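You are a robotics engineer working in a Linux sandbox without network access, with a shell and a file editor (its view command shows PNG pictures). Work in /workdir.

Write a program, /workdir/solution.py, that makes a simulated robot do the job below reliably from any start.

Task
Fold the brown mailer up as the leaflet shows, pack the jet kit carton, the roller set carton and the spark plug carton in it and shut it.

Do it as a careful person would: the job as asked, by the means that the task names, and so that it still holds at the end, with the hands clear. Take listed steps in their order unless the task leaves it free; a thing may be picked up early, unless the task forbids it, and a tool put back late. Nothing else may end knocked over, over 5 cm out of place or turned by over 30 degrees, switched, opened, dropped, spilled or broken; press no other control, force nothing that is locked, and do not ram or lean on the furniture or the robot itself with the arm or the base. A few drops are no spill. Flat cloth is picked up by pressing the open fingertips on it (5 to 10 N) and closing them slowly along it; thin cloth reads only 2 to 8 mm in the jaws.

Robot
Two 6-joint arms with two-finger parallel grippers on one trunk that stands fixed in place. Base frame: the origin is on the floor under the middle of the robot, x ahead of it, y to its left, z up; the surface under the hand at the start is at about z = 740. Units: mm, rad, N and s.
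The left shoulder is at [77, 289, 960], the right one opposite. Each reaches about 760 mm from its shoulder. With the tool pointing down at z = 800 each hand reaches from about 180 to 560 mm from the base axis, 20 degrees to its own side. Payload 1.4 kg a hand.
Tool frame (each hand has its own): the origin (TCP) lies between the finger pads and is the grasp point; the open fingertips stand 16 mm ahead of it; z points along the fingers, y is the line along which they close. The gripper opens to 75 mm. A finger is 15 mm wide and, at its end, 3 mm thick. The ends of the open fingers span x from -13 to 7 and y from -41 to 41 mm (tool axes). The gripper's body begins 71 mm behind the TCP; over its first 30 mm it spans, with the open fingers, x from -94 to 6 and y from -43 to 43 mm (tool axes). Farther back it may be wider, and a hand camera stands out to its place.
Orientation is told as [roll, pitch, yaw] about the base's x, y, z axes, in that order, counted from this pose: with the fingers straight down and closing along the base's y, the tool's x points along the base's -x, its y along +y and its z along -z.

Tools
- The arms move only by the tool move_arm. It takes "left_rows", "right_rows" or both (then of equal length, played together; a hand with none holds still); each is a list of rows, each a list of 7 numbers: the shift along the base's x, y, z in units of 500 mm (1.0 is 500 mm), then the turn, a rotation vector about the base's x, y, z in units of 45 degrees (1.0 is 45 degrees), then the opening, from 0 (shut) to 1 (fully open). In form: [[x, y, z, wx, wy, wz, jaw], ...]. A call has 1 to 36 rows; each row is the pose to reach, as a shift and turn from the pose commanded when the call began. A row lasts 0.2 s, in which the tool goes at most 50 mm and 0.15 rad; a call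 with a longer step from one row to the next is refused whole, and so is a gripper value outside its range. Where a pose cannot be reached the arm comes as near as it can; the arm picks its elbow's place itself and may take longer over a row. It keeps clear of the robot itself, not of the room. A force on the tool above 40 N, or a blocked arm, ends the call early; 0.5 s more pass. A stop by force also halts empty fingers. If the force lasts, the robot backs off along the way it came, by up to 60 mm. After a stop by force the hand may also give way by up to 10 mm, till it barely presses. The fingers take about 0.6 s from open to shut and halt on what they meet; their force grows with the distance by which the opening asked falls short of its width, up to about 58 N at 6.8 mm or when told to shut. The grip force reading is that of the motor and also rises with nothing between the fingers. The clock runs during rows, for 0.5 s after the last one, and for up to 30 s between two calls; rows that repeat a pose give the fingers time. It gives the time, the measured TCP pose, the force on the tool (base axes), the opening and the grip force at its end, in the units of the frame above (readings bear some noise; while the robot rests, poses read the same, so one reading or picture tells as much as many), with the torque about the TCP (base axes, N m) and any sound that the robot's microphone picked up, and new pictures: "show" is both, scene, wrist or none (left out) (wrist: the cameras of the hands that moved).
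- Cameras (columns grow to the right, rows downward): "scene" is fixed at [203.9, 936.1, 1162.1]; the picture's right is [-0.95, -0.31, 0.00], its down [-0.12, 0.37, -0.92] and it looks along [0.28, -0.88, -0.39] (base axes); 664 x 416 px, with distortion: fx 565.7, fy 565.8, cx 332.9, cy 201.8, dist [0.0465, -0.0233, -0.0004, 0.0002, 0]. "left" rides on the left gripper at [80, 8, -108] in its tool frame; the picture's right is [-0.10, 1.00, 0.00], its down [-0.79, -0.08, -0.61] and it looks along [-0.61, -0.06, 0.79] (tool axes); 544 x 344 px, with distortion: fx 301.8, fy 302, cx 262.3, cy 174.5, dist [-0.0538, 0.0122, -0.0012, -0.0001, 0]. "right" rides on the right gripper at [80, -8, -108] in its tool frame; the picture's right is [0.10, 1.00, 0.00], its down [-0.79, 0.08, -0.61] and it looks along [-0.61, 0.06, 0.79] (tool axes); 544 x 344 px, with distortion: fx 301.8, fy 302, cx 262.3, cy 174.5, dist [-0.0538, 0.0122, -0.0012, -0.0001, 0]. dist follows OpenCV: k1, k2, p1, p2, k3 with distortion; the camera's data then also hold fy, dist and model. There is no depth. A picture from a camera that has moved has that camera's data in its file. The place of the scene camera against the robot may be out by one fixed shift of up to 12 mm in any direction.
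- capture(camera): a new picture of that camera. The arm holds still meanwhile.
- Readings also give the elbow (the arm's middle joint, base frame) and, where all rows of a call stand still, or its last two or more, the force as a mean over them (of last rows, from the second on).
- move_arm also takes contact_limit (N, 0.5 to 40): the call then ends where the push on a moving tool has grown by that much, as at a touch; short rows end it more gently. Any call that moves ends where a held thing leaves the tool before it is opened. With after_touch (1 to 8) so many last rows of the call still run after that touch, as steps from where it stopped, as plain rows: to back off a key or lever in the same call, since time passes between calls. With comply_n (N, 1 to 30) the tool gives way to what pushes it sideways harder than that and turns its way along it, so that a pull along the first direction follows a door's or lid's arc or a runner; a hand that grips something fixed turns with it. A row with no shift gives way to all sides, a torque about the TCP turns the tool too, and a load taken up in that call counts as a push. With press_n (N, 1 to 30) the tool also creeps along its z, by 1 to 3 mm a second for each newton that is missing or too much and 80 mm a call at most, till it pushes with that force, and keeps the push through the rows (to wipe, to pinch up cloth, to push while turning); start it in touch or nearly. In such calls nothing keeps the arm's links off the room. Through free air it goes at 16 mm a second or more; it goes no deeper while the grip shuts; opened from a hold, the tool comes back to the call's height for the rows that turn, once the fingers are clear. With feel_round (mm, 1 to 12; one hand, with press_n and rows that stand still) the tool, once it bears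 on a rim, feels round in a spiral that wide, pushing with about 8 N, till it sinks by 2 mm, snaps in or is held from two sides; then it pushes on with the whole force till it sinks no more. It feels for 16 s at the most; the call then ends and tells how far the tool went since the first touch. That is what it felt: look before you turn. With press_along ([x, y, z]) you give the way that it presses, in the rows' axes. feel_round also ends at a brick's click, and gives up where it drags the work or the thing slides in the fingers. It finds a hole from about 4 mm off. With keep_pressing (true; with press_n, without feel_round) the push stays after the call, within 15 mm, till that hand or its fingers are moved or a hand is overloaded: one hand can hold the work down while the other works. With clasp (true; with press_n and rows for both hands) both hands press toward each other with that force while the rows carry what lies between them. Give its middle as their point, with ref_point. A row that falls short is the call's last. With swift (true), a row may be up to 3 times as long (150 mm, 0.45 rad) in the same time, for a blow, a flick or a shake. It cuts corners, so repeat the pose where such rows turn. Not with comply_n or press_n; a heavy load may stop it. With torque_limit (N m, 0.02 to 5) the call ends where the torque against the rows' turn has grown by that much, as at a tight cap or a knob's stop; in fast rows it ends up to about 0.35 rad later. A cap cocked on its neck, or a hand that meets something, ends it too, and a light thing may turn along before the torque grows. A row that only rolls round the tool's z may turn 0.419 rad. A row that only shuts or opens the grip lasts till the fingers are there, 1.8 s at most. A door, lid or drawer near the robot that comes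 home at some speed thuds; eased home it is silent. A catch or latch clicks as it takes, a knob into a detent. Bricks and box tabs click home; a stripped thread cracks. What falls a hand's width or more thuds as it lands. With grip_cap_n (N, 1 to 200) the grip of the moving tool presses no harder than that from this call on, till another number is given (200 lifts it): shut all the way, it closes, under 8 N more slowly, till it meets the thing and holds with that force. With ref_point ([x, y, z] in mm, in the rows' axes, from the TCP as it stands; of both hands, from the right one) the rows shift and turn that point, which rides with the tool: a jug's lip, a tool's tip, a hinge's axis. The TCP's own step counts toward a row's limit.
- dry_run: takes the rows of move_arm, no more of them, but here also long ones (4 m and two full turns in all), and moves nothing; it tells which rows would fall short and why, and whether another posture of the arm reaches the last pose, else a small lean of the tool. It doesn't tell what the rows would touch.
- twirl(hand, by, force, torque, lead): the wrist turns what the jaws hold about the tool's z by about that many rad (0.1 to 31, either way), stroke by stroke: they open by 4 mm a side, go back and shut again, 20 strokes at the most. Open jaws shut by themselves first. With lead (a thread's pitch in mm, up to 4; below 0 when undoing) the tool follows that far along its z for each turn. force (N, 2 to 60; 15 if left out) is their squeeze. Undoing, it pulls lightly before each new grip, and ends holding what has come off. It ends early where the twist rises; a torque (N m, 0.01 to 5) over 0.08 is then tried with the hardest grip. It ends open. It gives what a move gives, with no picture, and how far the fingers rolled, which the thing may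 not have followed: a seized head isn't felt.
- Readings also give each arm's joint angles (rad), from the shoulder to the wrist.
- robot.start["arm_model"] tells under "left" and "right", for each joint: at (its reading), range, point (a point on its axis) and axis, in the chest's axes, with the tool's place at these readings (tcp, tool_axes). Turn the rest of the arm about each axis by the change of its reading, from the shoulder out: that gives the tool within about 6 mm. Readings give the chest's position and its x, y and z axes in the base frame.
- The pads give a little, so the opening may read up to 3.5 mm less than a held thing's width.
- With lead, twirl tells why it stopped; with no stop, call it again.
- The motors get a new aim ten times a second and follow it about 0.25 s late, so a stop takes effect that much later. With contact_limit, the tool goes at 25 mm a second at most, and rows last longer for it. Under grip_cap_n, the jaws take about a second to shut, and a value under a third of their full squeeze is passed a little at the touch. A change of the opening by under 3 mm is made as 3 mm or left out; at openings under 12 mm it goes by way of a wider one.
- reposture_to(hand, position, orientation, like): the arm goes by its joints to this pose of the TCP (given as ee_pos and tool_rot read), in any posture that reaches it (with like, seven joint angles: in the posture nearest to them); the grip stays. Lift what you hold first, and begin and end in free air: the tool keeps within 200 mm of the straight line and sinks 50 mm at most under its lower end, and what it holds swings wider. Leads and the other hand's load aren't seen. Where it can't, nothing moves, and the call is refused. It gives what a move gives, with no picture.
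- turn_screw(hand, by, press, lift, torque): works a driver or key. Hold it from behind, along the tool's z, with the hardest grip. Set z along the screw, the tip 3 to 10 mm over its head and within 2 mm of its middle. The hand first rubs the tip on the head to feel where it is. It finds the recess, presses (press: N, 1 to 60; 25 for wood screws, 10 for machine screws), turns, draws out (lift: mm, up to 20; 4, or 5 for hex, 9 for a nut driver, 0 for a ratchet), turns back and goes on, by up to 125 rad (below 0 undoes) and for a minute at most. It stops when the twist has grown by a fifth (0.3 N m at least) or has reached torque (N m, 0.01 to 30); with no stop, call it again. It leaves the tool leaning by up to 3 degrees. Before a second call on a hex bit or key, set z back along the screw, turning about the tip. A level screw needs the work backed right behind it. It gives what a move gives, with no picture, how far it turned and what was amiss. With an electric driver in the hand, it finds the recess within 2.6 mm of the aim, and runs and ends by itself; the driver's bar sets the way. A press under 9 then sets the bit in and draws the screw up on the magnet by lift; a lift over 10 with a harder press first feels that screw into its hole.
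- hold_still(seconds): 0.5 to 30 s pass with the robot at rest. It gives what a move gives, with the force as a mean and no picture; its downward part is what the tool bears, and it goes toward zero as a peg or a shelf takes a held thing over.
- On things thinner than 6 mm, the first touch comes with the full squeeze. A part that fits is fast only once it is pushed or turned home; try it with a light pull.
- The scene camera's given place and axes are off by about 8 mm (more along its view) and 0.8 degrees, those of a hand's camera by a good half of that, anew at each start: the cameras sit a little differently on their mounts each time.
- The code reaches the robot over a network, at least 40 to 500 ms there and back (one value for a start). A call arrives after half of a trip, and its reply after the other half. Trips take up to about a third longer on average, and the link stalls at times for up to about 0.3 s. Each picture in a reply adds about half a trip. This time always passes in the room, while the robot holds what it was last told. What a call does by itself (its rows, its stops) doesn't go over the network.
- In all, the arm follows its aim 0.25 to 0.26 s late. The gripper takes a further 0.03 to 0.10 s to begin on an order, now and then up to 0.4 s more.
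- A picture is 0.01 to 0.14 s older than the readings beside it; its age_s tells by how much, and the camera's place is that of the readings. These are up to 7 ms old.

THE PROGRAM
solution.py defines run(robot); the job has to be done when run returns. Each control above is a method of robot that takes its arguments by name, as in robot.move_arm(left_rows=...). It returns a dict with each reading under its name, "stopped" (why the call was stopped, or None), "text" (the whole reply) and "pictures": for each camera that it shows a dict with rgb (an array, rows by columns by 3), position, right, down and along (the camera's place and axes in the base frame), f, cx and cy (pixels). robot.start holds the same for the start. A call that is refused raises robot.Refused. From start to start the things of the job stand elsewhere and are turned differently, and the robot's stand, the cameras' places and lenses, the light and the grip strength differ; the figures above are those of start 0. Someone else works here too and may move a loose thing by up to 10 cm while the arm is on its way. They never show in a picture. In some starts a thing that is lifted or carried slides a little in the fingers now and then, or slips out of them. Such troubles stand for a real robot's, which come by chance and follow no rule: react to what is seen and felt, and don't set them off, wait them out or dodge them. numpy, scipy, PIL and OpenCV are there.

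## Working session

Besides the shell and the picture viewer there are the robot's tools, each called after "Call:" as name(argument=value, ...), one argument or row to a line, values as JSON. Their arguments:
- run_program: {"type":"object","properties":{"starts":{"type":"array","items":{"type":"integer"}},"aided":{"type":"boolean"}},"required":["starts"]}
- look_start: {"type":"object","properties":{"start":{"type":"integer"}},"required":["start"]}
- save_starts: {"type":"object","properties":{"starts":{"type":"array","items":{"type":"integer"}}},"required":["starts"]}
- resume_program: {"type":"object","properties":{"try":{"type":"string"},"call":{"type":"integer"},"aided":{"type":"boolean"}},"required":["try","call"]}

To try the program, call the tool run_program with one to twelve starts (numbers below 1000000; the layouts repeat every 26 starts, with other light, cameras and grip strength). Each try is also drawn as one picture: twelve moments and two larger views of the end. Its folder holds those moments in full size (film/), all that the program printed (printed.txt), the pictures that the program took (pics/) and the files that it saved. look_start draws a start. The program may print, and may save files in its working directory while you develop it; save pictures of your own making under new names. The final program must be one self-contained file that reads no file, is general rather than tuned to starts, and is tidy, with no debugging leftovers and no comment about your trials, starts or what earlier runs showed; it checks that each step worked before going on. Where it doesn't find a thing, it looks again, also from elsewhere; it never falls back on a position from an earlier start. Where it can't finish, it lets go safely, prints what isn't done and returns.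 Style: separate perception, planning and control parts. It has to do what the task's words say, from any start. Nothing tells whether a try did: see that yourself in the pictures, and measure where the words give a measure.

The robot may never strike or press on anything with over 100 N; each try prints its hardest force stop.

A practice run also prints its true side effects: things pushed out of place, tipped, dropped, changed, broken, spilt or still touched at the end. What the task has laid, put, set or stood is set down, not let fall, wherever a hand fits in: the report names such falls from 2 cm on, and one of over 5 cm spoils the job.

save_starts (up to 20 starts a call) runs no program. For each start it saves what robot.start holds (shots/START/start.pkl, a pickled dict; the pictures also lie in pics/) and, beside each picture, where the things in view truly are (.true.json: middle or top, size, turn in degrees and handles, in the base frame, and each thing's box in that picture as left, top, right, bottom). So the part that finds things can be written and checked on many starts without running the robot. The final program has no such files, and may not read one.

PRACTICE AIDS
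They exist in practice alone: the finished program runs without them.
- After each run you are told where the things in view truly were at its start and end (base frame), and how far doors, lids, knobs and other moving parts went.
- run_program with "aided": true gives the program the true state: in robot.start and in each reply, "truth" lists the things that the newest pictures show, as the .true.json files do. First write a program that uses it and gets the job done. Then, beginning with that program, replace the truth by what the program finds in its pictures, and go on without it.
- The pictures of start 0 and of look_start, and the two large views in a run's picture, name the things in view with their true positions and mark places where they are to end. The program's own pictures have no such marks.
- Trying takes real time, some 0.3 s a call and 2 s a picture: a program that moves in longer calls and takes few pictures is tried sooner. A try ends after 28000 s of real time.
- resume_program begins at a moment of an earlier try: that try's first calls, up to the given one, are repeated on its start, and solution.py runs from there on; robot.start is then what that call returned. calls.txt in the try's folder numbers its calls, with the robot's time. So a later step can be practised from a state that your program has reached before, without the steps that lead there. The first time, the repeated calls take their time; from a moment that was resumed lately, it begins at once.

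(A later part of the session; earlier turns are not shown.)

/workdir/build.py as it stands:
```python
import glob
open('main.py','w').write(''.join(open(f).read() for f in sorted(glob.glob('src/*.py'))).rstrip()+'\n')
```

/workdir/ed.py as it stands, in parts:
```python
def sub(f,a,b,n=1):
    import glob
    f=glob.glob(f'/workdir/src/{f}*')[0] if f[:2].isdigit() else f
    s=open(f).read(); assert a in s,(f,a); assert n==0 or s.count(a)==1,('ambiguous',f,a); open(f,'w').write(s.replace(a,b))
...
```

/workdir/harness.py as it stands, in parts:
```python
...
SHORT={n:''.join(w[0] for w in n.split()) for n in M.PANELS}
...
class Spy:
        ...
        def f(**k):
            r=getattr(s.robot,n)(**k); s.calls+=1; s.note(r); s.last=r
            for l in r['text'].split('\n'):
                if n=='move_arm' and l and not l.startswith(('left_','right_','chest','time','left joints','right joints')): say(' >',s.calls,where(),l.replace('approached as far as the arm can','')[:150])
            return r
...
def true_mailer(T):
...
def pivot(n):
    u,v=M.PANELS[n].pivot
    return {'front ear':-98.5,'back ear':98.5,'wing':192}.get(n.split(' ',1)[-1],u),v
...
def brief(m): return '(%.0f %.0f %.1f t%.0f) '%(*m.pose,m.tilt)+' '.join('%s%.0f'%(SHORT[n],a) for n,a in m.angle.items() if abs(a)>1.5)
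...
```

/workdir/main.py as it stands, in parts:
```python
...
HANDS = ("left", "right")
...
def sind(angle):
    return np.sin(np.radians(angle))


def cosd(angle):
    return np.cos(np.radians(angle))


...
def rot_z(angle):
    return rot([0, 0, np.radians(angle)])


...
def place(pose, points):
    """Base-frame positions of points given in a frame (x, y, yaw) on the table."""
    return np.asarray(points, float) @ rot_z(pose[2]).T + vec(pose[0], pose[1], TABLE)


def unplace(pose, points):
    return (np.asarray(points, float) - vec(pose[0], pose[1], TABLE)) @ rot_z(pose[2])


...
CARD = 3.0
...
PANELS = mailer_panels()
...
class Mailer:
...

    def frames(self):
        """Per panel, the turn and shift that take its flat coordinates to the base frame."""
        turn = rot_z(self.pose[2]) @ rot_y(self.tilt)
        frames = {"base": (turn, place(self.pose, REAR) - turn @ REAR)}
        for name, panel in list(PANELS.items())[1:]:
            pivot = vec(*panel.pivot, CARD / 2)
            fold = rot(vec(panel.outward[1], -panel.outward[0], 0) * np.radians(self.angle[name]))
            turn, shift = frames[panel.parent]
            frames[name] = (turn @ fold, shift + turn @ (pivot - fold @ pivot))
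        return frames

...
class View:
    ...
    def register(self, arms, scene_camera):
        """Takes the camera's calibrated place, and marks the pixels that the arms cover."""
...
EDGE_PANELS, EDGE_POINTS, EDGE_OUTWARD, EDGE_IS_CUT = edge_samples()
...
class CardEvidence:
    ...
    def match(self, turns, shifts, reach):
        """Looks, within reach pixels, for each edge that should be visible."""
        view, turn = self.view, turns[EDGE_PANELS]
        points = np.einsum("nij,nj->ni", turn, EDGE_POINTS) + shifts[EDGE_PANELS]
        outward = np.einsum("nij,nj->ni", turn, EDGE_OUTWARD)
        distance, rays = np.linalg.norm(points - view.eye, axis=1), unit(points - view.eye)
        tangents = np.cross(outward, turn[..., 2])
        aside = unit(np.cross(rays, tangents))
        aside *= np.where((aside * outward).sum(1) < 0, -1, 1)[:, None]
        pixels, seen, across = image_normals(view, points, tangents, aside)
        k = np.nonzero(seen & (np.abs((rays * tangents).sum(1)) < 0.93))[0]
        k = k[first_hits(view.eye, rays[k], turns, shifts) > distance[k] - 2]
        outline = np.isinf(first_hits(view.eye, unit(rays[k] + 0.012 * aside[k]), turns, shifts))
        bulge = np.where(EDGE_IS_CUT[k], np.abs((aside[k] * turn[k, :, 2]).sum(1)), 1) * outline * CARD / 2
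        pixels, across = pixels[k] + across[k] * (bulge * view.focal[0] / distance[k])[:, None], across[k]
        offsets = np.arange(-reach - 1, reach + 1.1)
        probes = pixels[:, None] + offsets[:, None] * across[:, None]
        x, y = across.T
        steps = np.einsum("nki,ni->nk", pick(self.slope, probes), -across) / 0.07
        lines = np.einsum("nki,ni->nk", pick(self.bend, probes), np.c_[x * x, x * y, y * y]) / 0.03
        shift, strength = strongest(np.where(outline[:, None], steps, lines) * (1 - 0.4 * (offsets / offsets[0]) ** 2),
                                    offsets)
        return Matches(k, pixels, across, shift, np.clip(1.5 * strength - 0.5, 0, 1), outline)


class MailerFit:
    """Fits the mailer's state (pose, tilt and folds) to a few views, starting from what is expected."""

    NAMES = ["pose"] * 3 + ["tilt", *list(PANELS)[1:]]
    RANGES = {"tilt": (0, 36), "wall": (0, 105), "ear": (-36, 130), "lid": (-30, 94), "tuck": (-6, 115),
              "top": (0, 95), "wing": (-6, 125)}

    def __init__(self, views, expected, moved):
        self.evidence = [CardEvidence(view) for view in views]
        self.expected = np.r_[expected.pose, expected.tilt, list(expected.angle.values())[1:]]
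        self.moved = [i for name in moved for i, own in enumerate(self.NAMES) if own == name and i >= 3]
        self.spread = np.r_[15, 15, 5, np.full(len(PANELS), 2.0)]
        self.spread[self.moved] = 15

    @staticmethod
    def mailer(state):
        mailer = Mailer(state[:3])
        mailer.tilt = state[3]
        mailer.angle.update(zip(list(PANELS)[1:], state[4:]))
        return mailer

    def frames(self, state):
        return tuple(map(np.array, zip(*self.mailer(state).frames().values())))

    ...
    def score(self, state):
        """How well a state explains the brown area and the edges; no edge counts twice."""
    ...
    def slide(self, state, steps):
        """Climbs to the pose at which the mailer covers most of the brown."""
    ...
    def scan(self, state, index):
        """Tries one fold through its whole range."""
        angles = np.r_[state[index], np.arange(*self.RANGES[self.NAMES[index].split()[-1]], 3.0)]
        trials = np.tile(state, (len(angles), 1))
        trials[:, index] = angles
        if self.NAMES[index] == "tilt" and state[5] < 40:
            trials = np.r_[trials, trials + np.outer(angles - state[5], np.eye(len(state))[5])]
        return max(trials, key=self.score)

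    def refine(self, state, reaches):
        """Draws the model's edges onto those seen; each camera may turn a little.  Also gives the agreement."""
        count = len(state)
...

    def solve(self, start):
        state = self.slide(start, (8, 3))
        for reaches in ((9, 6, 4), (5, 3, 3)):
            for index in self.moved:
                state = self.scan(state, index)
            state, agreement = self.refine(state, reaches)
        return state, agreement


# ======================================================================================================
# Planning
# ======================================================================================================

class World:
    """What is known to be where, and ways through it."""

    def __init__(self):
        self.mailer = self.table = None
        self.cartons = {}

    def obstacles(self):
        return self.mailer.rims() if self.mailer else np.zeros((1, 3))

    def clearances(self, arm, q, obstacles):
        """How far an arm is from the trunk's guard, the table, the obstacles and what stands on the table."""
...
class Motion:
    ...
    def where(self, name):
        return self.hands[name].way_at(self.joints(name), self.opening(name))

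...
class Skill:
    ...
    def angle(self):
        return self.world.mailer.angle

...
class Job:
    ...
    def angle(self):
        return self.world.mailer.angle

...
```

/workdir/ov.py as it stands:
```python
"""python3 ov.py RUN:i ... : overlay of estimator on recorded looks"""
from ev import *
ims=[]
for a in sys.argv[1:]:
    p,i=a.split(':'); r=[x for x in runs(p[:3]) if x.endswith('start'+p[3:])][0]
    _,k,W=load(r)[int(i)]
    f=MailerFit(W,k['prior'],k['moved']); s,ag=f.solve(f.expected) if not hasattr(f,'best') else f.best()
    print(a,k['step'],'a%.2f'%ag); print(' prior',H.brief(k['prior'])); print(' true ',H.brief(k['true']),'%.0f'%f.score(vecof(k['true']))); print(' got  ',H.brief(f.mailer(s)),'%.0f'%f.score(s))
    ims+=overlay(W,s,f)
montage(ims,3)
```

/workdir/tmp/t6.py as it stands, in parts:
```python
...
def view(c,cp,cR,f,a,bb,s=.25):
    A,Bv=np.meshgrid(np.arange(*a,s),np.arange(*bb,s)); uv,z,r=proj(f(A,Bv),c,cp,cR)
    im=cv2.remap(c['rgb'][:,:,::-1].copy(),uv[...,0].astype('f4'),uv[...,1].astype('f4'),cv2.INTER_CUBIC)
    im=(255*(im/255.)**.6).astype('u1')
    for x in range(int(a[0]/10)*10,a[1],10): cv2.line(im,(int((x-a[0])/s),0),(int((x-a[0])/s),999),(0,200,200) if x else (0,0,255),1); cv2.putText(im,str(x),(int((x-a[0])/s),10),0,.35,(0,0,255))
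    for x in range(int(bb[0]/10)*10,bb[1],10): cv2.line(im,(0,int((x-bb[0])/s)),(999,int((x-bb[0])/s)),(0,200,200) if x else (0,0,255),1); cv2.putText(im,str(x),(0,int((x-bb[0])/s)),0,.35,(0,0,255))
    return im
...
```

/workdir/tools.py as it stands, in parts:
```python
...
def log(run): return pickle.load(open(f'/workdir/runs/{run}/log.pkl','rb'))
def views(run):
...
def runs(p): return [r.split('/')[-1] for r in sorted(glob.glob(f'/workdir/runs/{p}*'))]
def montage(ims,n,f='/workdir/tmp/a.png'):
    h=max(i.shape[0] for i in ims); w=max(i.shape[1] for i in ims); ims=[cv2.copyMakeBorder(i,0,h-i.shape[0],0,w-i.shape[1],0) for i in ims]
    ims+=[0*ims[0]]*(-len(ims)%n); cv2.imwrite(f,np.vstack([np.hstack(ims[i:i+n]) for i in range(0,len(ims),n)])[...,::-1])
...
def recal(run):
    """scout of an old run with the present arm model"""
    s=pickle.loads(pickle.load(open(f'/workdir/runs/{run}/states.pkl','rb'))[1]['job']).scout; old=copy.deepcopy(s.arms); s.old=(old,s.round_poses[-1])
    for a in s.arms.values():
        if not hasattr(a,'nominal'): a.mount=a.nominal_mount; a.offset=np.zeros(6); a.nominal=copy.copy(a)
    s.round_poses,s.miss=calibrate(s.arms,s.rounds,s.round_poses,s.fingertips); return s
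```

```bash
cd /workdir && cat jumps.py; cat src/60_control.py
```

```text
from tools import *
for p in sys.argv[1:]:
  for run in runs(p):
    L=log(run); T={}; o=[]
    for m in L['moves']:
        for n,t in m.get('things',{}).items():
            if n in T and np.linalg.norm((np.array(t['centre'])-T[n]['centre'])[:2])>(20 if 'mailer' in n else 8) and not m['at'].startswith(('pack','set_aside','slide')):
                d=min(np.linalg.norm(m['true'][h][0]-T[n]['centre']) for h in HANDS)
                if d>40 or 'mailer' in n: o.append(f"{m['call']} {m['at']} {n[:9]} {np.array(t['centre'])-T[n]['centre']} d{d:.0f}")
            T[n]=t
    if o: print(run,o[:6])
# ======================================================================================================
# Control
# ======================================================================================================

class Way(namedtuple("Way", "at axes gap push", defaults=[(0.0, 0.0, 0.0)])):
    """A pose of a hand's working point, the gap of its jaws and the force that it is to exert."""

    def shifted(self, *shift):
        return self._replace(at=vec(*shift) + self.at)

    def backed(self, distance):
        return self.shifted(*-distance * self.axes[:, 2])

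    def opened(self, gap):
        return self._replace(gap=gap)

    def pushing(self, *force):
        return self._replace(push=vec(*force))

    def relaxed(self):
        return self.pushing(0, 0, 0)


class Hand:
    """What one arm was last told."""

    def __init__(self, arm, reading):
        self.arm = arm
        self.point = FINGERTIP
        self.commanded = arm.read_pose(reading)
        self.aim = arm.joints(reading)
        self.goal = self.way_at(self.aim, min(reading[arm.name + "_opening"], FULL_GAP))
        self.last_row = (self.aim, self.goal.gap)

    def way_at(self, q, gap):
        position, tool = self.arm.forward(q)
        return Way(position + tool @ self.point, tool, gap, np.zeros(3))

    def use(self, point):
        self.goal = self.goal._replace(at=self.goal.at + self.goal.axes @ (point - self.point))
        self.point = point

    def follow(self, ways, step):
        """Joint aims along straight lines; the soft joints are wound up to give the push."""
        rows = []
        q = self.aim
        for way in ways:
            last, self.goal = self.goal, way
            shift, turn, gain = way.at - last.at, rotvec(way.axes @ last.axes.T), way.push - last.push
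            lengths = np.linalg.norm([shift / step, turn / 0.12, gain / 3.0], axis=1)
            count = max(1, int(np.ceil(lengths.max())))
            for share in np.arange(1, count + 1) / count:
                at = last.at + share * shift
                q, self.miss = self.arm.inverse(at, rot(share * turn) @ last.axes, self.point, q)
                _, _, points, axes = self.arm.chain(q)
                windup = np.cross(axes, at - points) @ (last.push + share * gain) / Arm.STIFFNESS
                rows.append((q + windup, way.gap))
        self.aim = q
        return rows

    def swing(self, path, gap):
        """Joint aims along a path of joint angles."""
        self.aim, self.goal = path[-1], self.way_at(path[-1], gap)
        return [(q, gap) for q in path]

    def resynchronise(self, reading):
        position, tool = self.arm.read_pose(reading)
        astray = (np.linalg.norm(position - self.commanded[0]) > 7
                  or np.linalg.norm(rotvec(tool @ self.commanded[1].T)) > 0.035)
        if astray:
            self.commanded = position, tool
        return astray

    def fall_short(self, reading, distance):
        """Takes the commanded pose back toward the measured one."""
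        (position, tool), (told, told_tool) = self.arm.read_pose(reading), self.commanded
        share = min(1.0, (distance + 1) / (np.linalg.norm(position - told) + 1))
        self.commanded = told + share * (position - told), rot(share * rotvec(tool @ told_tool.T)) @ told_tool

    def command(self, row):
        return (*self.arm.command(row[0]), row[1])


class Motion:
    """Moves the true fingertips of both hands."""

    def __init__(self, robot, world):
        self.robot, self.world = robot, world
        self.reading = robot.start
        self.arms = {name: Arm(robot.start, name) for name in HANDS}
        self.hands = {name: Hand(self.arms[name], robot.start) for name in HANDS}
        self.sounds = ""
        self.carrying = False

    def joints(self, name):
        return self.arms[name].joints(self.reading)

    def opening(self, name):
        return self.reading[name + "_opening"]

    def where(self, name):
        return self.hands[name].way_at(self.joints(name), self.opening(name))

    def capture(self, camera):
        self.reading = {**self.reading, **self.robot.capture(camera=camera)}
        return self.reading

    def move(self, ways, step=35.0, **options):
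        self.play({name: self.hands[name].follow(ways[name], step) for name in ways if ways[name]}, **options)

    def swing(self, joints, gaps=None, **options):
        """Moves through free air, and corrects the commanded pose if the hand shows it to be wrong."""
        for _ in range(2):
            start = np.array([hand.aim for hand in self.hands.values()])
            end = np.array([joints.get(name, q) for name, q in zip(HANDS, start)])
            stops = [start, self.world.route(list(self.arms.values()), start, end), end]
            path = np.concatenate([np.linspace(a, b, 2 + int(np.abs(b - a).max() / 0.09))[1:]
                                   for a, b in zip(stops, stops[1:])])
            self.play({name: self.hands[name].swing(path[:, HANDS.index(name)], gaps[name] if gaps else FULL_GAP)
                       for name in joints}, **options)
            if not [name for name in joints if self.hands[name].resynchronise(self.reading)]:
                return

    def reach(self, ways, **options):
        self.swing({name: self.arms[name].posture(way.at, way.axes, self.hands[name].point)[0]
                    for name, way in ways.items()}, {name: way.gap for name, way in ways.items()}, **options)

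    def lag(self, name):
        return self.hands[name].goal.at - self.where(name).at

    def sweep(self, paths, stride=3, limit=6.0, tolerance=np.inf):
        """Follows paths against a resistance, adding force up to a limit for as long as a fingertip lags."""
        extra = dict.fromkeys(paths, np.zeros(3))
        for i in range(0, max(map(len, paths.values())), stride):
            for skipped in (0, -1, -1):
                self.move({name: [way.pushing(*(extra[name] + way.push)) for way in path[i:i + stride][skipped:]]
                           for name, path in paths.items()}, step=8)
                for name in paths:
                    wanted = extra[name] + 0.15 * self.lag(name)
                    extra[name] = unit(wanted) * min(limit, np.linalg.norm(wanted))
                lag = max(np.linalg.norm(self.lag(name)) for name in paths)
                if lag < 5:
                    break
            if lag > tolerance:
                raise Trouble("something is in the finger's way")

    def pause(self, seconds):
        self.reading = self.robot.hold_still(seconds=seconds)

    def play(self, plans, **options):
        """Runs joint aims of one or both hands together.

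        A call also ends where a fold gives way in the jaws or a row falls a little short.  The robot then
        forgets what it was told, so both hands are told again and the remaining rows follow."""
        queue = [{} for _ in range(max(map(len, plans.values())))]
        for name, rows in plans.items():
            hand = self.hands[name]
            hand.last_row = rows[-1]
            for i, entry in enumerate(queue):
                entry[name] = hand.command(rows[min(i, len(rows) - 1)])
        shortfalls = 0
        for _ in range(60):
            queue = self.subdivide(queue)
            done, short = self.send(queue[:36], options)
            queue = queue[done:]
            stop = self.reading["stopped"]
            shortfalls += short > 0
            if stop and (self.carrying or "left the tool" not in stop) or short > 40 or shortfalls > 12:
                self.accept_pose()
                raise Trouble(stop or "a pose is out of reach")
            if stop:
                resting = {name: hand.command(hand.last_row) for name, hand in self.hands.items()}
                for name in resting.keys() - plans.keys():
                    self.send(self.subdivide([{name: resting[name]}]), {})
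                queue = queue or [{name: resting[name] for name in plans}]
            if not queue:
                return
        raise Trouble("the arms keep stopping")

    def subdivide(self, queue):
        """Splits rows that are longer than the robot allows."""
        rows = []
        last = {name: self.hands[name].commanded for name in queue[0]}
        for row in queue:
            steps = {name: (row[name][0] - last[name][0], rotvec(row[name][1] @ last[name][1].T)) for name in row}
            count = 1 + int(max(max(np.linalg.norm(shift) / 48, np.linalg.norm(turn) / 0.145)
                                for shift, turn in steps.values()))
            for share in np.arange(1, count + 1) / count:
                rows.append({name: (last[name][0] + share * shift, rot(share * turn) @ last[name][1], row[name][2])
                             for name, (shift, turn) in steps.items()})
            last = row
        return rows

    def send(self, rows, options):
        """One call of the robot; returns how many rows it ran and how far the last fell short."""
        arguments = dict(options)
        for name in rows[0]:
            position, tool = self.hands[name].commanded
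            arguments[name + "_rows"] = [
                np.r_[(row[name][0] - position) / 500, rotvec(row[name][1] @ tool.T) / (np.pi / 4),
                      np.clip(row[name][2] / FULL_GAP, 0, 1)].tolist() for row in rows]
        try:
            self.reading = reading = self.robot.move_arm(**arguments)
        except self.robot.Refused as refusal:
            raise Trouble(str(refusal)) from refusal
        self.sounds += str(reading.get("heard") or "")
        shortfalls = {name: (int(row), float(miss)) for name, row, miss in re.findall(
            r"(left|right) hand out of reach.*?\(row (\d+).*?short by ([\d.]+)", reading["text"])}
        ends = [row for row, _ in shortfalls.values()] + re.findall(r"row (\d+)", reading["stopped"] or "")[:1]
        done = min([len(rows), *map(int, ends)])
        for name, hand in self.hands.items():
            if reading["stopped"]:
                hand.commanded = hand.arm.read_pose(reading)
            elif name in rows[0]:
                hand.commanded = rows[done - 1][name][:2]
                if name in shortfalls:
                    hand.fall_short(reading, shortfalls[name][1])
        return done, max([0.0] + [miss + 0.1 for _, miss in shortfalls.values()])

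    def accept_pose(self):
        """Takes the present pose of both hands as their goal."""
        for name, hand in self.hands.items():
            hand.aim = self.joints(name)
            hand.goal = hand.way_at(hand.aim, hand.goal.gap)
            hand.last_row = (hand.aim, hand.goal.gap)

    def withdraw(self):
        """Sets down what is carried, lets go of everything and lifts the hands."""
        self.accept_pose()
        for name, hand in self.hands.items():
            hand.use(FINGERTIP)
            with suppress(Trouble):
                while (hand.goal.gap == 0 and self.opening(name) > 15 and hand.goal.at[2] > TABLE + 8
                       and self.lag(name)[2] > -7):
                    self.move({name: [hand.goal.shifted(0, 0, -6)]})
                self.move({name: [self.where(name).opened(self.opening(name) + 16)] * 3}, grip_cap_n=200)
        for name, hand in self.hands.items():
            height = hand.goal.at[2] - TABLE
            with suppress(Trouble):
                self.move({name: [hand.goal.backed(35 if height < 90 else 70).shifted(0, 0, max(0, 100 - height))]}, 15)
```

```bash
cd /workdir && python3 jumps.py 05 06 2>&1 | cut -c1-420 | tail -20; cat runs/061_start106/printed.txt | tail; ls runs/061_start106
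```

```text
Traceback (most recent call last):
  File "/workdir/jumps.py", line 5, in <module>
    for m in L['moves']:
             ~^^^^^^^^^
TypeError: list indices must be integers or slices, not str
ALL DONE
t 1038.1 calls 541 cpu 33 MB 214
calls.txt
detail.txt
film
film.png
log.pkl
pics
printed.txt
solution.py
states.pkl
views.pkl
```

```bash
cd /workdir && time python3 ev.py 058_start{82,85,87,94,100,79,78} 059 060 2>&1 | tail -26; ls runs | grep '^05[89]\|^060' | tr '\n' ' '
```

```text
    W=[V[c].register(L['arms'],L['scene']) for c in k['calls']]
       ~~~~~~~~~~~~~^^^^^^^^^^^^^^^^^^^^^^
  File "/workdir/main.py", line 441, in register
    self.eye, self.axes = arm.camera(arm.joints(self.reading)) if arm else scene_camera
                                     ~~~~~~~~~~^^^^^^^^^^^^^^
  File "/workdir/main.py", line 182, in joints
    return read + self.error(read)
                  ~~~~~~~~~~^^^^^^
  File "/workdir/main.py", line 164, in error
    position, _, points, axes = self.nominal.chain(read)
                                ^^^^^^^^^^^^
AttributeError: 'Arm' object has no attribute 'nominal'
"""

The above exception was the direct cause of the following exception:

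Traceback (most recent call last):
  File "/workdir/ev.py", line 29, in <module>
    with Pool(2) as P: R=sum(P.map(one,[r for p in sys.argv[1:] for r in runs(p) if 'looks' in log(r)]),[])
                             ~~~~~^^^^^^^^^^^^^^^^^^^^^^^^^^^^^^^^^^^^^^^^^^^^^^^^^^^^^^^^^^^^^^^^^^^^^
AttributeError: 'Arm' object has no attribute 'nominal'
058_start100 058_start79 058_start82 058_start87 058_start91 058_start94 059_start91 060_start91 
real	0m2.122s
user	0m2.736s
sys	0m0.522s
```

```bash
cd /workdir && python3 jumps.py 054 055 056 057 058 061 2>&1 | cut -c1-400 | tail -20; cat src/50_plan.py | sed -n 1,135p
```

```text
Traceback (most recent call last):
  File "/workdir/jumps.py", line 5, in <module>
    for m in L['moves']:
             ~^^^^^^^^^
TypeError: list indices must be integers or slices, not str
# ======================================================================================================
# Planning
# ======================================================================================================

class World:
    """What is known to be where, and ways through it."""

    def __init__(self):
        self.mailer = self.table = None
        self.cartons = {}

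    def obstacles(self):
        return self.mailer.rims() if self.mailer else np.zeros((1, 3))

    def clearances(self, arm, q, obstacles):
        """How far an arm is from the trunk's guard, the table, the obstacles and what stands on the table."""
        centres, radii = arm.spheres(q)
        room = self.table.read(self.table.room, centres) - radii if self.table else [99]
        return vec(arm.trunk_clearance(q) - 25, arm.lowest(q) - 15,
                   (cdist(centres, obstacles).min(1) - radii).min(), min(room))

    def route(self, arms, start, end):
        """Joints of both arms to pass on the way from start to end, so as to keep clear of everything."""
        obstacles = self.obstacles()

        def clearances(both):
            own = [self.clearances(arm, q, obstacles) for arm, q in zip(arms, both)]
            return np.r_[own[0], own[1], arm_clearance(arms[0], both[0], arms[1], both[1])]

        needed = np.minimum(np.minimum(clearances(start), clearances(end)) - 4, 12)
        low, high = np.swapaxes([arm.limits() for arm in arms], 0, 1)
        moving = np.abs(end - start).max(1, keepdims=True) > 0
        random, best = np.random.default_rng(0), (-np.inf, None)
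        for spread in np.linspace(0, 0.6, 80):
            via = (start + end) / 2
            via = np.where(moving, np.clip(via + spread * random.normal(size=via.shape), low, high), via)
            margin = np.inf
            for both in np.r_[np.linspace(via, start, 7)[:-1], np.linspace(via, end, 7)[1:-1]]:
                if margin > best[0]:
                    margin = min(margin, (clearances(both) - needed).min())
            if margin > best[0]:
                best = (margin, via)
            if margin >= 0:
                break
        return best[1]


SIGHT_LINE = unit(vec(0, -0.25, 1))  # in camera axes: the middle of the part that the fingers leave free


def aim_camera(arm, world, eye, target, other):
    """Joints that bring a hand's camera near eye and let it look at target, clear of the other (arm, joints)."""
    obstacles = world.obstacles()

    def misses(q):
        position, axes = arm.camera(q)
        return np.r_[position - eye, 600 * (axes @ SIGHT_LINE - unit(target - position)),
                     60 * (arm.forward(q)[1][:, 2] + UP), 10 * q[5],
                     5 * np.minimum(world.clearances(arm, q, obstacles) - 25, 0),
                     5 * min(arm_clearance(arm, q, *other) - 40, 0)]

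    low, high = arm.limits()
    seed = arm.posture(eye + vec(80, 0, -124), DOWNWARD, FINGERTIP)[0]
    return least_squares(misses, np.clip(seed, low + 0.06, high - 0.06), bounds=(low + 0.05, high - 0.05),
                         ftol=1e-3, diff_step=3e-3).x


def parked(arm):
    return arm.posture(vec(300, 300 * SIGN[arm.name], 990), DOWNWARD, FINGERTIP)[0]


def calibration_tour(arm, other, pose, count):
    """Postures, as different as can be, from which a hand's camera sees the flat blank."""
    random = np.random.default_rng(count)
    low, high = arm.limits()
    middle = place(pose, vec(20, 50 * SIGN[arm.name], CARD))
    rest, other_q = parked(arm), parked(other)

    def free(start, end):
        return all(arm.trunk_clearance(q) > 45 and arm.lowest(q) > 40 and arm_clearance(arm, q, other, other_q) > 30
                   for q in np.linspace(start, end, 6)[1:])

    candidates = []
    for _ in range(20000):
        tip = middle + random.uniform([-220, -220, 70], [120, 220, 220])
        heading = np.degrees(np.arctan2(*(tip - arm.points[0])[1::-1]))
        pitch, roll, spin = random.uniform([-55, -40, -95], [25, 40, 95])
        axes = rot_z(heading) @ rot_y(pitch) @ rot_x(roll) @ rot_z(spin) @ DOWNWARD
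        eye, line = tip + axes @ (arm.mount[0] - FINGERTIP), axes @ arm.mount[1] @ SIGHT_LINE
        wrist = tip + axes @ vec(-44, 0, -230)
        if (line[2] > -0.65 or eye[2] < TABLE + 170 or np.linalg.norm(wrist - arm.points[1]) > 520
                or np.linalg.norm(eye + line * (middle[2] - eye[2]) / line[2] - middle) > 110
                or SIGN[arm.name] * (wrist - middle)[1] > 200 and abs(wrist[1]) > 330):
            continue
        q, miss = arm.posture(tip, axes, FINGERTIP)
        if miss < 0.5 and min((q - low).min(), (high - q).min()) > 0.05 and free(rest, q):
            candidates.append(q)
            if len(candidates) == 4 * count:
                break
    chosen = [rest]
    while candidates and len(chosen) <= count:
        spacing = [np.linalg.norm(np.array(chosen) - q, axis=1).min() for q in candidates]
        chosen.append(candidates.pop(int(np.argmax(spacing))))
    tour = [chosen.pop(0)]
    while chosen:
        q = chosen.pop(int(np.argmin([np.abs(q - tour[-1]).max() for q in chosen])))
        tour += [q] if free(tour[-1], q) else [rest, q]
    return tour[1:] + [rest]


BEST_POSE = vec(386, 0, 0)


def working_area(pose):
    """Polygons that the blank and the fingertips need free while it is folded."""
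    strips = [mirrored([(-30, 295), (30, 295)]), mirrored([(85, 205), (145, 205)]), mirrored([(-165, 110), (0, 110)])]
    return [place(pose, at_height(polygon, 0)) for polygon in (OUTLINE, *strips)]


def swept_area(start, end):
    return [footprint(pose) for pose in np.linspace(start, end, 12)] + working_area(end)


def working_pose(table, cartons):
    """A pose of the blank near the one that suits the arms best, on the table and clear of what stands there."""
    rim = at_height(border_samples(OUTLINE, 30.0)[0], 0)
    wrists = np.array([(u, v, 0) for u in (-100, 0, 60) for v in (-430, 430)])
    front_corners = np.array([(-61.5, -100, 0), (-61.5, 100, 0)])
    carton_corners = np.vstack([carton.footprint() for carton in cartons])

    def cost(pose):
        near = np.abs(unplace(pose, carton_corners))
        return (np.sum(((pose - BEST_POSE) / vec(12, 40, 6)) ** 2)
                + (max(0, 6 - table.read(table.room, place(pose, rim)).min()) / 1.5) ** 2
                + (max(0, 30 - table.read(table.room, place(pose, wrists)).min()) / 8) ** 2
```

```bash
cd /workdir && sed -i 's/L=log(run); T={}; o=\[\]/L=log(run); T={}; o=[]\n    if isinstance(L,list): continue/' jumps.py && python3 jumps.py 05 061 2>&1 | cut -c1-330 | tail -20
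```

```text
056_start52 ['229 crease_front_ear:1367 brown mai [ 19.   7. -10.] d84', '236 crease_front_ear:1369 brown mai [ -5. -35.  -1.] d103', '256 crease_front_ear:1369 brown mai [ 15. -37.  -4.] d91', '269 crease_front_ear:1368 roller se [-6. -6.  0.] d146', '293 crease_front_ear:1369 brown mai [-3. 29. -3.] d117', '295 crease_front_ea
056_start53 ['261 crease_front_ear:1367 brown mai [25. -7.  1.] d99', '266 crease_front_ear:1369 brown mai [14. 25.  0.] d140', '267 crease_front_ear:1369 brown mai [ 6. 38.  0.] d146', '268 crease_front_ear:1369 brown mai [-3. 24.  0.] d158', '283 crease_front_ear:1369 brown mai [10. 24.  0.] d140', '283 crease_front_ear:1369 j
056_start67 ['214 crease_front_ear:1368 brown mai [-19. -11.  -9.] d110', '249 crease_front_ear:1368 brown mai [-17.  12.  -9.] d118', '272 crease_front_ear:1369 brown mai [-4. 35.  0.] d93']
056_start73 ['217 crease_front_ear:1367 brown mai [19. 10. -1.] d99', '224 crease_front_ear:1369 brown mai [  1. -38.  -2.] d97', '236 crease_front_ear:1368 brown mai [-18. -10.  -9.] d109', '258 crease_front_ear:1369 brown mai [ 6. 23.  0.] d139', '260 crease_front_ear:1369 brown mai [ 3. 36.  0.] d140', '275 crease_front_ear:1
057_start71 ['469 crease_wing:1740 jet kit c [  1. -24.   0.] d80', '476 release_front_wall:1693 jet kit c [ 9.  0. -1.] d146', '490 crease_wing:1741 roller se [9. 4. 0.] d133', '490 crease_wing:1741 spark plu [7. 4. 0.] d109']
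058_start100 ['504 shut:1824 brown mai [-80. -62.  34.] d147', '504 shut:1824 jet kit c [-80. -61.  33.] d97', '504 shut:1824 roller se [-75. -62.  36.] d174', '504 shut:1824 spark plu [-78. -61.  35.] d144']
058_start79 ['452 shut:1820 brown mai [-25.  -2.   1.] d140', '452 shut:1820 jet kit c [-20.  -1.   1.] d96', '452 shut:1820 roller se [-28.  -3.   0.] d125', '452 shut:1820 spark plu [-24.  -2.   1.] d129', '500 shut:1824 brown mai [-63. -31. -17.] d136', '500 shut:1824 jet kit c [-67. -31. -18.] d84']
058_start82 ['493 shut:1824 brown mai [-87. -43.  30.] d121', '493 shut:1824 jet kit c [-87. -41.  29.] d70', '493 shut:1824 roller se [-87. -45.  33.] d168', '493 shut:1824 spark plu [-87. -43.  31.] d120']
058_start91 ['803 crease_wing:1784 jet kit c [ 9. -7.  0.] d122', '803 crease_wing:1784 spark plu [ 6. -6.  0.] d107', '934 shut:1821 jet kit c [ 1.  8. -1.] d110', '934 shut:1821 roller se [-1.  8.  0.] d127', '956 shut:1824 brown mai [-92. -43.  34.] d143', '956 shut:1824 jet kit c [-94. -42.  31.] d100']
061_start104 ['329 centre_box:1804 brown mai [-31. -17.   1.] d117']
061_start106 ['353 centre_box:1804 brown mai [ 11. -38.   1.] d78']
061_start117 ['350 centre_box:1804 brown mai [-21.  -5.   0.] d110']
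061_start120 ['328 centre_box:1804 brown mai [-20. -28.   0.] d101', '372 pick_up:1691 spark plu [-55. -17.   0.] d49', '374 pick_up:1695 spark plu [-19.  -6.   0.] d113', '448 crease_wing:1874 roller se [-10.  -3.   0.] d133', '549 shut:1928 brown mai [-30. -12.   0.] d148', '549 shut:1928 jet kit c [-20. -13.   0.] d100']
```

```bash
cd /workdir && cat ed.py && cat > /tmp/e1.py <<'EOF'
import sys; sys.path.insert(0,'/workdir')
from ed import *
sub('40','''              "top": (0, 95), "wing": (-6, 125)}
''','''              "top": (0, 95), "wing": (-6, 125)}
    # Shapes that a run of folds takes, from the one named on.
    SHAPES = {"lid": [(-10, 65), (15, 65), (30, 68), (50, 68), (65, 75), (90, 90)],
              **{side + " outer wall": [(23, 0, 0), (52, 0, 0), (52, 48, 65), (90, 82, 98)] for side in HANDS}}
''')
sub('40','''            trials = np.r_[trials, trials + np.outer(angles - state[5], np.eye(len(state))[5])]
        return max(trials, key=self.score)
''','''            trials = np.r_[trials, trials + np.outer(angles - state[5], np.eye(len(state))[5])]
        shapes = [np.r_[state[:index], shape, state[index + len(shape):]]
                  for shape in self.SHAPES.get(self.NAMES[index], [])]
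        return max([*trials, *shapes], key=self.score)
''')
sub('40','''            state, agreement = self.refine(state, reaches)
        return state, agreement
''','''            state, agreement = self.refine(state, reaches)
        return state, agreement

    def search(self):
        """Fits from the likeliest poses far round the expected one."""
        offsets = np.mgrid[-120:121:30, -120:121:30, -30:31:15].reshape(3, -1).T
        trials = sorted(self.expected + np.pad(offsets, ((0, 0), (0, len(PANELS)))), key=self.overlap)
        starts = [self.expected] + [self.refine(self.slide(trial, (15, 6)), (12, 8, 5))[0] for trial in trials[-4:]]
        return self.solve(self.solve(max(starts, key=self.score))[0])


def fit_mailer(views, expected, moved):
    """The mailer as the views show it, and the share of its outline that they confirm."""
    state, agreement = MailerFit(views, expected, moved).solve()
    if agreement < 0.82:
        wide = MailerFit(views, expected, MailerFit.NAMES)
        state, agreement = max((state, agreement), wide.search(), key=lambda fit: wide.score(fit[0]))
    return MailerFit.mailer(state), agreement
''')
sub('40','''    def solve(self, start):
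        state = self.slide(start, (8, 3))
''','''    def solve(self, start=None):
        state = self.slide(self.expected if start is None else start, (8, 3))
''')
EOF
python3 /tmp/e1.py && python3 build.py && cat > ev.py <<'EOF'
"""python3 ev.py [-p] RUNPREFIX.. : estimator errors on recorded looks (-p: spoil the prior's pose)"""
from tools import *
import harness as H, time
from multiprocessing import Pool
def load(r):
    L=log(r); V={v.d['call']:v for v in views(r)}; out=[]; arms,scene=L['arms'],L['scene']; mp=None
    if not hasattr(arms['left'],'nominal'):
        s=recal(r); arms=s.arms; a,b=s.old[1],s.round_poses[-1]; mp=lambda p:np.r_[place(b,unplace(a,np.r_[p[:2],740]))[:2],p[2]+b[2]-a[2]]
        scene=place(b,unplace(a,scene[0])),rot_z(b[2]-a[2])@scene[1]
    for i,k in enumerate(L['looks']):
        W=[V[c].register(arms,scene) for c in k['calls']]
        if len(W)==3 and W[1].camera=='scene': W=W[:2]
        if mp:
            for n in('prior','true'): k[n].pose=mp(k[n].pose)
        out.append((i,k,W))
    return out
def vecof(m): return np.r_[m.pose,m.tilt,list(m.angle.values())[1:]]
NM=['x','y','yaw','tilt']+[H.SHORT[n] for n in list(PANELS)[1:]]
SPOIL='-p' in sys.argv
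def one(r):
    R=[]; rng=np.random.default_rng(1)
    for i,k,W in load(r)[::3 if SPOIL else 1]:
        if SPOIL: a=rng.uniform(0,360); k['prior'].pose+=(90*cosd(a),90*sind(a),rng.uniform(-20,20))
        t=time.time(); m,a=fit_mailer(W,k['prior'],k['moved'])
        R.append((r,i,[H.SHORT.get(n,n) for n in k['moved']][:3],vecof(m)-vecof(k['true']),a,time.time()-t))
    return R
def overlay(W,s,f):
    ims=[]
    for e in f.evidence:
        im=e.view.rgb.copy(); im[e.view.hidden>0]//=2; m=e.match(*f.frames(s),2)
        for p,st,o in zip(m.pixels,m.strength,m.outline): im[int(round(p[1])):,int(round(p[0])):][:2,:2]=((0,255,0) if o else (0,255,255)) if st>.3 else ((255,0,0) if o else (255,0,255))
        ims.append(im[:344,60*(e.view.camera=='scene'):][:,:544])
    return ims+[0*ims[0]]*(3-len(ims))
if __name__=='__main__':
    with Pool(2) as P: R=sum(P.map(one,[r for p in sys.argv[1:] for r in runs(p) if 'looks' in log(r)],1),[])
    E=np.array([x[3] for x in R]); print(len(R),'looks; time %.1f max %.1f; agree'%(np.mean([x[5] for x in R]),max(x[5] for x in R)),np.percentile([x[4] for x in R],(0,5,50)).round(2).tolist())
    print(*['%s %+.1f/%.1f'%(n,m,s) for n,m,s in zip(NM,np.median(E,0),np.percentile(np.abs(E),95,0))])
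    lim=np.array([4,4,1.5,2.5,4,4,4,5]+[7,7,5,12,12,7]*2)
    B=[x for x in R if ((np.abs(x[3])>lim).any() or x[4]<.8) and x[2] not in(['row'],['low'])]; print(len(B),'bad')
    for r,i,mv,e,a,t in B[:22]: print(r[:3]+r[9:],i,*mv,'a%.2f'%a,*['%s%+.0f'%(n,d) for n,d,l in zip(NM,e,lim) if abs(d)>l])
EOF
sed -i "s/f=MailerFit(W,k\['prior'\],k\['moved'\]); s,ag=.*/f=MailerFit(W,k['prior'],k['moved']); m,ag=fit_mailer(W,k['prior'],k['moved']); s=vecof(m)/" ov.py
time python3 ev.py 058_start{82,87,94,100,79} 2>&1 | tail -26
```

```text
def sub(f,a,b,n=1):
    import glob
    f=glob.glob(f'/workdir/src/{f}*')[0] if f[:2].isdigit() else f
    s=open(f).read(); assert a in s,(f,a); assert n==0 or s.count(a)==1,('ambiguous',f,a); open(f,'w').write(s.replace(a,b))
def cut(f,a,b,new):
    """replace from the start of a up to (not including) b"""
    import glob
    f=glob.glob(f'/workdir/src/{f}*')[0] if f[:2].isdigit() else f
    s=open(f).read(); i=s.index(a); j=s.index(b,i+1) if b else len(s); open(f,'w').write(s[:i]+new+s[j:])
72 looks; time 0.9 max 11.4; agree [0.82, 0.85, 0.93]
x +1.3/2.2 y -0.1/1.9 yaw +0.0/0.3 tilt +0.1/0.8 fw +1.1/2.5 bw +1.2/2.4 l -0.6/1.7 t -0.2/1.4 lfe -0.0/1.4 lbe +0.1/2.1 low +0.5/2.2 lwt -0.5/5.2 liw -0.3/1.9 lw +0.1/1.1 rfe -0.0/2.7 rbe +0.0/1.2 row +0.8/3.0 rwt -0.2/4.5 riw -0.2/2.7 rw -0.1/2.1
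1 bad
05879 22 pose tilt fw a0.90 lwt-22
real	0m52.711s
user	1m28.910s
sys	0m0.470s
```

```bash
cd /workdir && time python3 ev.py -p 061 2>&1 | tail -26
```

```text
46 looks; time 1.6 max 12.4; agree [0.87, 0.87, 0.93]
x +1.4/2.9 y -0.4/2.0 yaw +0.0/0.3 tilt -0.1/1.0 fw +0.1/2.5 bw +1.0/2.1 l -0.5/1.9 t -0.1/1.8 lfe +0.1/2.6 lbe +0.2/5.9 low +0.4/1.6 lwt -0.4/2.3 liw -0.2/2.3 lw +0.1/1.4 rfe +0.0/1.5 rbe +0.0/5.0 row +1.5/3.2 rwt -0.3/2.4 riw -0.2/1.7 rw -0.0/1.5
3 bad
061104 12 bw a0.93 rbe+7
061120 24 l t a0.91 lwt-19 rfe-10
061128 0 pose tilt fw a0.87 liw+13
real	0m44.283s
user	1m17.182s
sys	0m0.411s
```

```bash
cd /workdir && cat > t13.py <<'EOF'
from ev import *
def two(r):
    R=[]
    for i,k,W in load(r):
        m,a=fit_mailer(W,k['prior'],k['moved']); R.append((r,k['step'],vecof(m)-vecof(k['true'])))
    return R
with Pool(2) as P: R=sum(P.map(two,runs('061'),1),[])
for st in dict.fromkeys(x[1] for x in R):
    E=np.array([x[2][:8] for x in R if x[1]==st]); print(st[:26].ljust(26),len(E),np.median(E,0),E.std(0)[:2])
EOF
python3 t13.py
```

```text
bring the blank within rea 13 [-0.6  0.3  0.1 -0.1 -0.1  0.7 -0.7 -0.2] [1.6 0.9]
fold up the front wall     10 [ 0.8  0.3  0.1 -0.4  0.5  0.4 -0.3 -0.4] [0.4 0.3]
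fold in the left back ear  5 [ 1.3 -0.   0.  -0.4  0.2  0.7 -0.7 -0.1] [0.3 0.7]
fold in the right back ear 5 [ 1.8 -0.  -0.  -0.6  0.5  0.3 -0.3 -0.3] [0.3 0.4]
fold in the left front ear 5 [ 1.5 -0.  -0.1 -0.6  0.5  0.5 -0.2 -0.4] [0.3 0.7]
fold in the right front ea 5 [ 1.6 -0.3 -0.  -0.6  0.6  0.3 -0.1 -0.3] [0.2 0.5]
fold up the back wall      17 [ 1.5 -0.9 -0.   0.1 -0.8  0.3  0.2 -0.2] [0.8 1.4]
roll the right side wall   10 [ 2.   0.7  0.2  0.1 -0.6  1.2 -0.9  1. ] [0.7 1. ]
roll the left side wall    10 [ 1.5 -1.1  0.1  0.2  1.9  1.5 -1.1  1.1] [0.5 1. ]
pack the jet kit carton    10 [ 1.6 -0.2  0.1  0.5  1.8  1.3 -0.4  1. ] [0.6 0.6]
pack the roller set carton 6 [ 1.6 -0.6 -0.   0.5  2.4  1.3 -0.6  0.9] [0.3 0.7]
pack the spark plug carton 5 [ 1.6 -0.5 -0.   0.5  2.3  1.3 -0.5  0.7] [0.5 0.4]
fold the tuck              6 [ 1.2 -0.6  0.   0.5  2.2  1.6 -0.1 -1. ] [0.5 0.4]
fold the left wing         5 [ 1.7 -1.   0.1  0.5  2.3  1.8 -0.5 -0.5] [0.2 0.6]
fold the right wing        6 [ 1.2 -0.8  0.1  0.7  2.1  2.4 -1.5  0.2] [0.5 0.6]
crease the lid             5 [ 0.5 -1.   0.2  0.6  2.3  2.7 -2.   2.6] [0.6 0.4]
shut the lid               7 [ 1.4 -1.3  0.  -0.3 -0.2  1.6 -1.7  1.5] [0.6 0.7]
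```

```bash
cd /workdir && cat > t14.py <<'EOF'
from ev import *
r='061_start113'; D=load(r); i,k,W=D[17]; T=W[0].d['truth']; m=H.true_mailer(T); F=m.frames(); print(H.brief(m))
for n in list(PANELS)[1:11]: print(n,unplace(m.pose,np.array(T[n]['pivot'])),unplace(m.pose,F[n][0]@vec(*H.pivot(n),1.5)+F[n][1]))
f=MailerFit(W,k['true'],()); s=vecof(k['true']); ims=[]
for e in f.evidence[:2]:
    mt=e.match(*f.frames(s),2); im=cv2.resize(e.view.rgb,None,fx=3,fy=3,interpolation=cv2.INTER_CUBIC)
    for p in mt.pixels: cv2.circle(im,tuple(np.round(3*p+1).astype(int)),1,(0,255,255),-1)
    ims.append(im[:750,400:1250])
montage(ims,2)
EOF
python3 t14.py
```

```text
(371 -5 -0.2 t0) fw90 bw89 lfe90 lbe90 low90 lwt82 liw98 rfe90 rbe90 row90 rwt82 riw97
front wall [-61.6  -0.2   1. ] [-61.5   0.    1.5]
back wall [61.4  0.1  1. ] [61.5  0.   1.5]
lid [62.4  0.1 74. ] [62.4  0.  74.7]
tuck [ 64.4   0.1 194. ] [ 64.3   0.  194.2]
left front ear [-61.8  99.8  39. ] [-61.7 100.   38.5]
left back ear [63.2 83.1 39. ] [ 62.  100.   38.5]
left outer wall [  0.2 103.    1. ] [  0.  103.3   1.5]
left wall top [  0.2 104.   75. ] [  0.  103.7  74.5]
left inner wall [ 0.2 97.  76. ] [ 0.  97.  75.5]
left wing [ 63.2  92.1 133. ] [ 63.3  92.3 132. ]
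```

View /workdir/tmp/a.png

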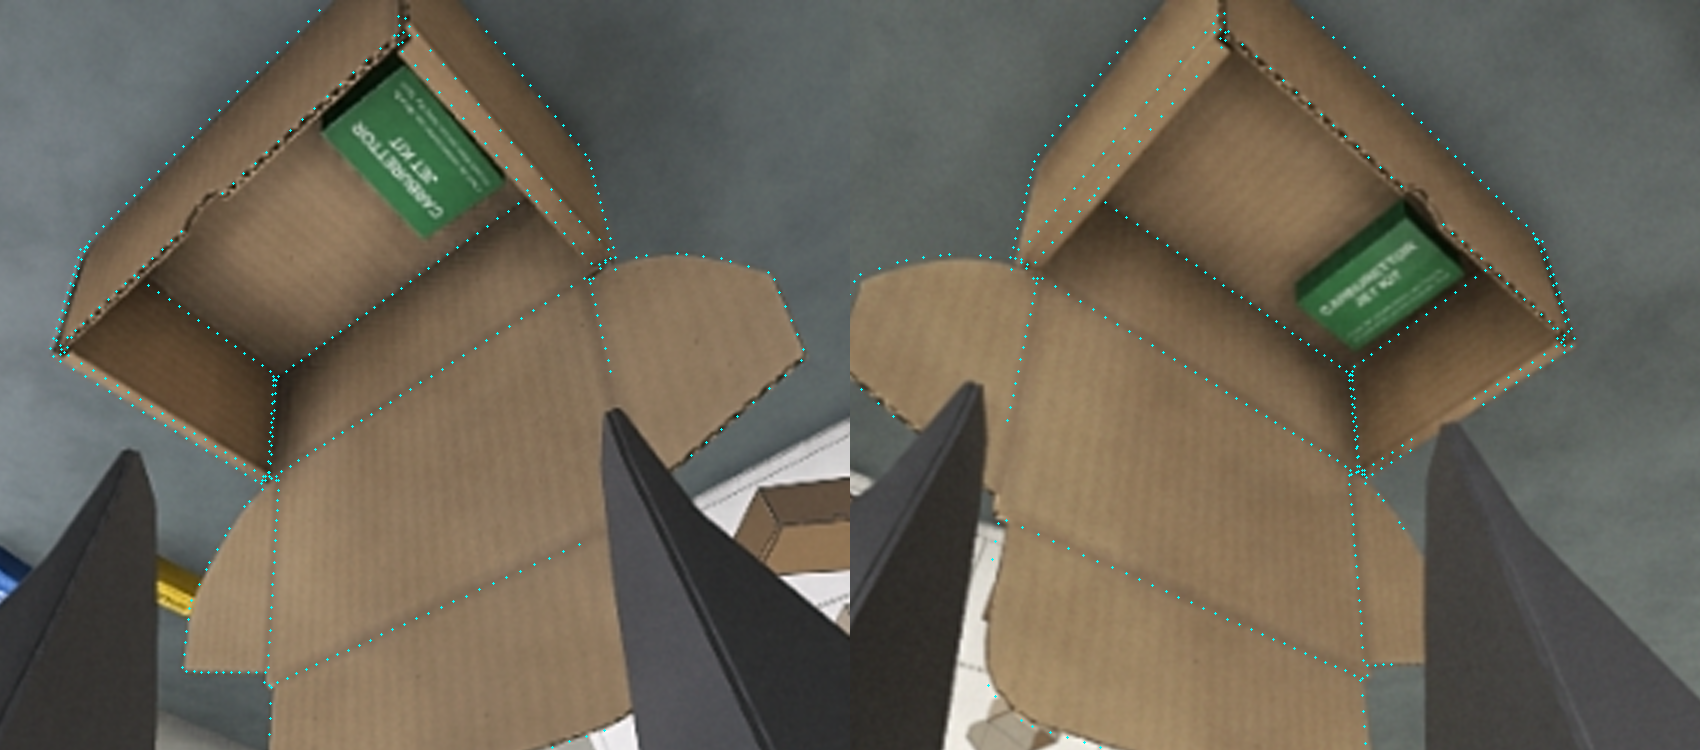

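```bash
cd /workdir && cat > /tmp/e1.py <<'EOF'
import sys; sys.path.insert(0,'/workdir')
from ed import *
sub('40','''        self.spread[self.moved] = 15
''','''        for side in filter(expected.locked, HANDS):
            rigid = [self.NAMES.index(name.format(side)) for name in self.LOCKED]
            self.expected[rigid], self.spread[rigid] = list(self.LOCKED.values()), 0.15
        self.spread[self.moved] = 15
''')
sub('40','''
    def __init__(self, views, expected, moved):''','''    LOCKED = {"tilt": 0, "front wall": 90, "back wall": 89.7, "{} front ear": 90, "{} back ear": 90,
              "{} outer wall": 90, "{} wall top": 83, "{} inner wall": 97}

    def __init__(self, views, expected, moved):''')
sub('40','''        bulge = np.where(EDGE_IS_CUT[k], np.abs((aside[k] * turn[k, :, 2]).sum(1)), 1) * outline * CARD / 2
''','''        bulge = (EDGE_IS_CUT[k] & outline) * np.abs((aside[k] * turn[k, :, 2]).sum(1)) * CARD / 2
''')
sub('25','''    def frames(self):''','''    def locked(self, side):
        """Whether a side wall is rolled all the way in."""
        return sum(self.angle[f"{side} {part}"] for part in ("outer wall", "wall top", "inner wall")) > 235

    def frames(self):''')
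EOF
python3 /tmp/e1.py && python3 build.py && python3 t13.py
```

```text
bring the blank within rea 13 [-0.6  0.4  0.1 -0.1 -0.1  0.7 -0.7 -0.2] [1.6 0.9]
fold up the front wall     10 [ 0.5  0.3  0.1 -0.6  1.3  0.3 -0.4 -0.3] [0.4 0.3]
fold in the left back ear  5 [ 0.4  0.3  0.  -0.8  1.4  0.5 -0.7 -0.1] [0.3 0.7]
fold in the right back ear 5 [ 0.9 -0.  -0.  -0.8  1.7  0.1 -0.2 -0.4] [0.3 0.3]
fold in the left front ear 5 [ 0.4  0.  -0.  -0.8  1.7  0.2 -0.2 -0.4] [0.2 0.7]
fold in the right front ea 5 [ 0.5 -0.1 -0.  -0.9  1.8  0.2 -0.1 -0.4] [0.2 0.4]
fold up the back wall      17 [ 0.5 -0.3  0.  -0.1  0.1  0.   0.4 -0.4] [0.8 0.9]
roll the right side wall   10 [ 0.9  0.7  0.2 -0.1  1.2  0.5 -0.2  0.9] [0.7 0.9]
roll the left side wall    10 [ 0.8 -0.7 -0.   0.   1.6  0.6 -0.4  1. ] [0.8 1.1]
pack the jet kit carton    10 [ 0.6 -0.1  0.1 -0.1  0.3  0.4 -0.1  1. ] [0.5 0.6]
pack the roller set carton 6 [ 0.5 -0.2 -0.  -0.   0.3  0.4 -0.2  0.9] [0.4 0.7]
pack the spark plug carton 5 [ 0.3 -0.4 -0.  -0.   0.2  0.3  0.   0.7] [0.5 0.4]
fold the tuck              6 [ 0.1 -0.4  0.  -0.1  0.1  0.5 -0.2  0.5] [0.5 0.4]
fold the left wing         5 [ 0.6 -0.5  0.1 -0.1  0.1  0.2  0.   0.7] [0.3 0.5]
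fold the right wing        6 [ 0.1 -0.4  0.1 -0.1  0.1  0.   0.2  0.6] [0.4 0.5]
crease the lid             5 [-0.1 -0.7  0.3 -0.1  0.1 -1.1  1.5  4.1] [0.5 0.5]
shut the lid               7 [-0.7 -0.6 -0.1 -0.   0.5 -1.   2.   1.9] [0.6 0.9]
```

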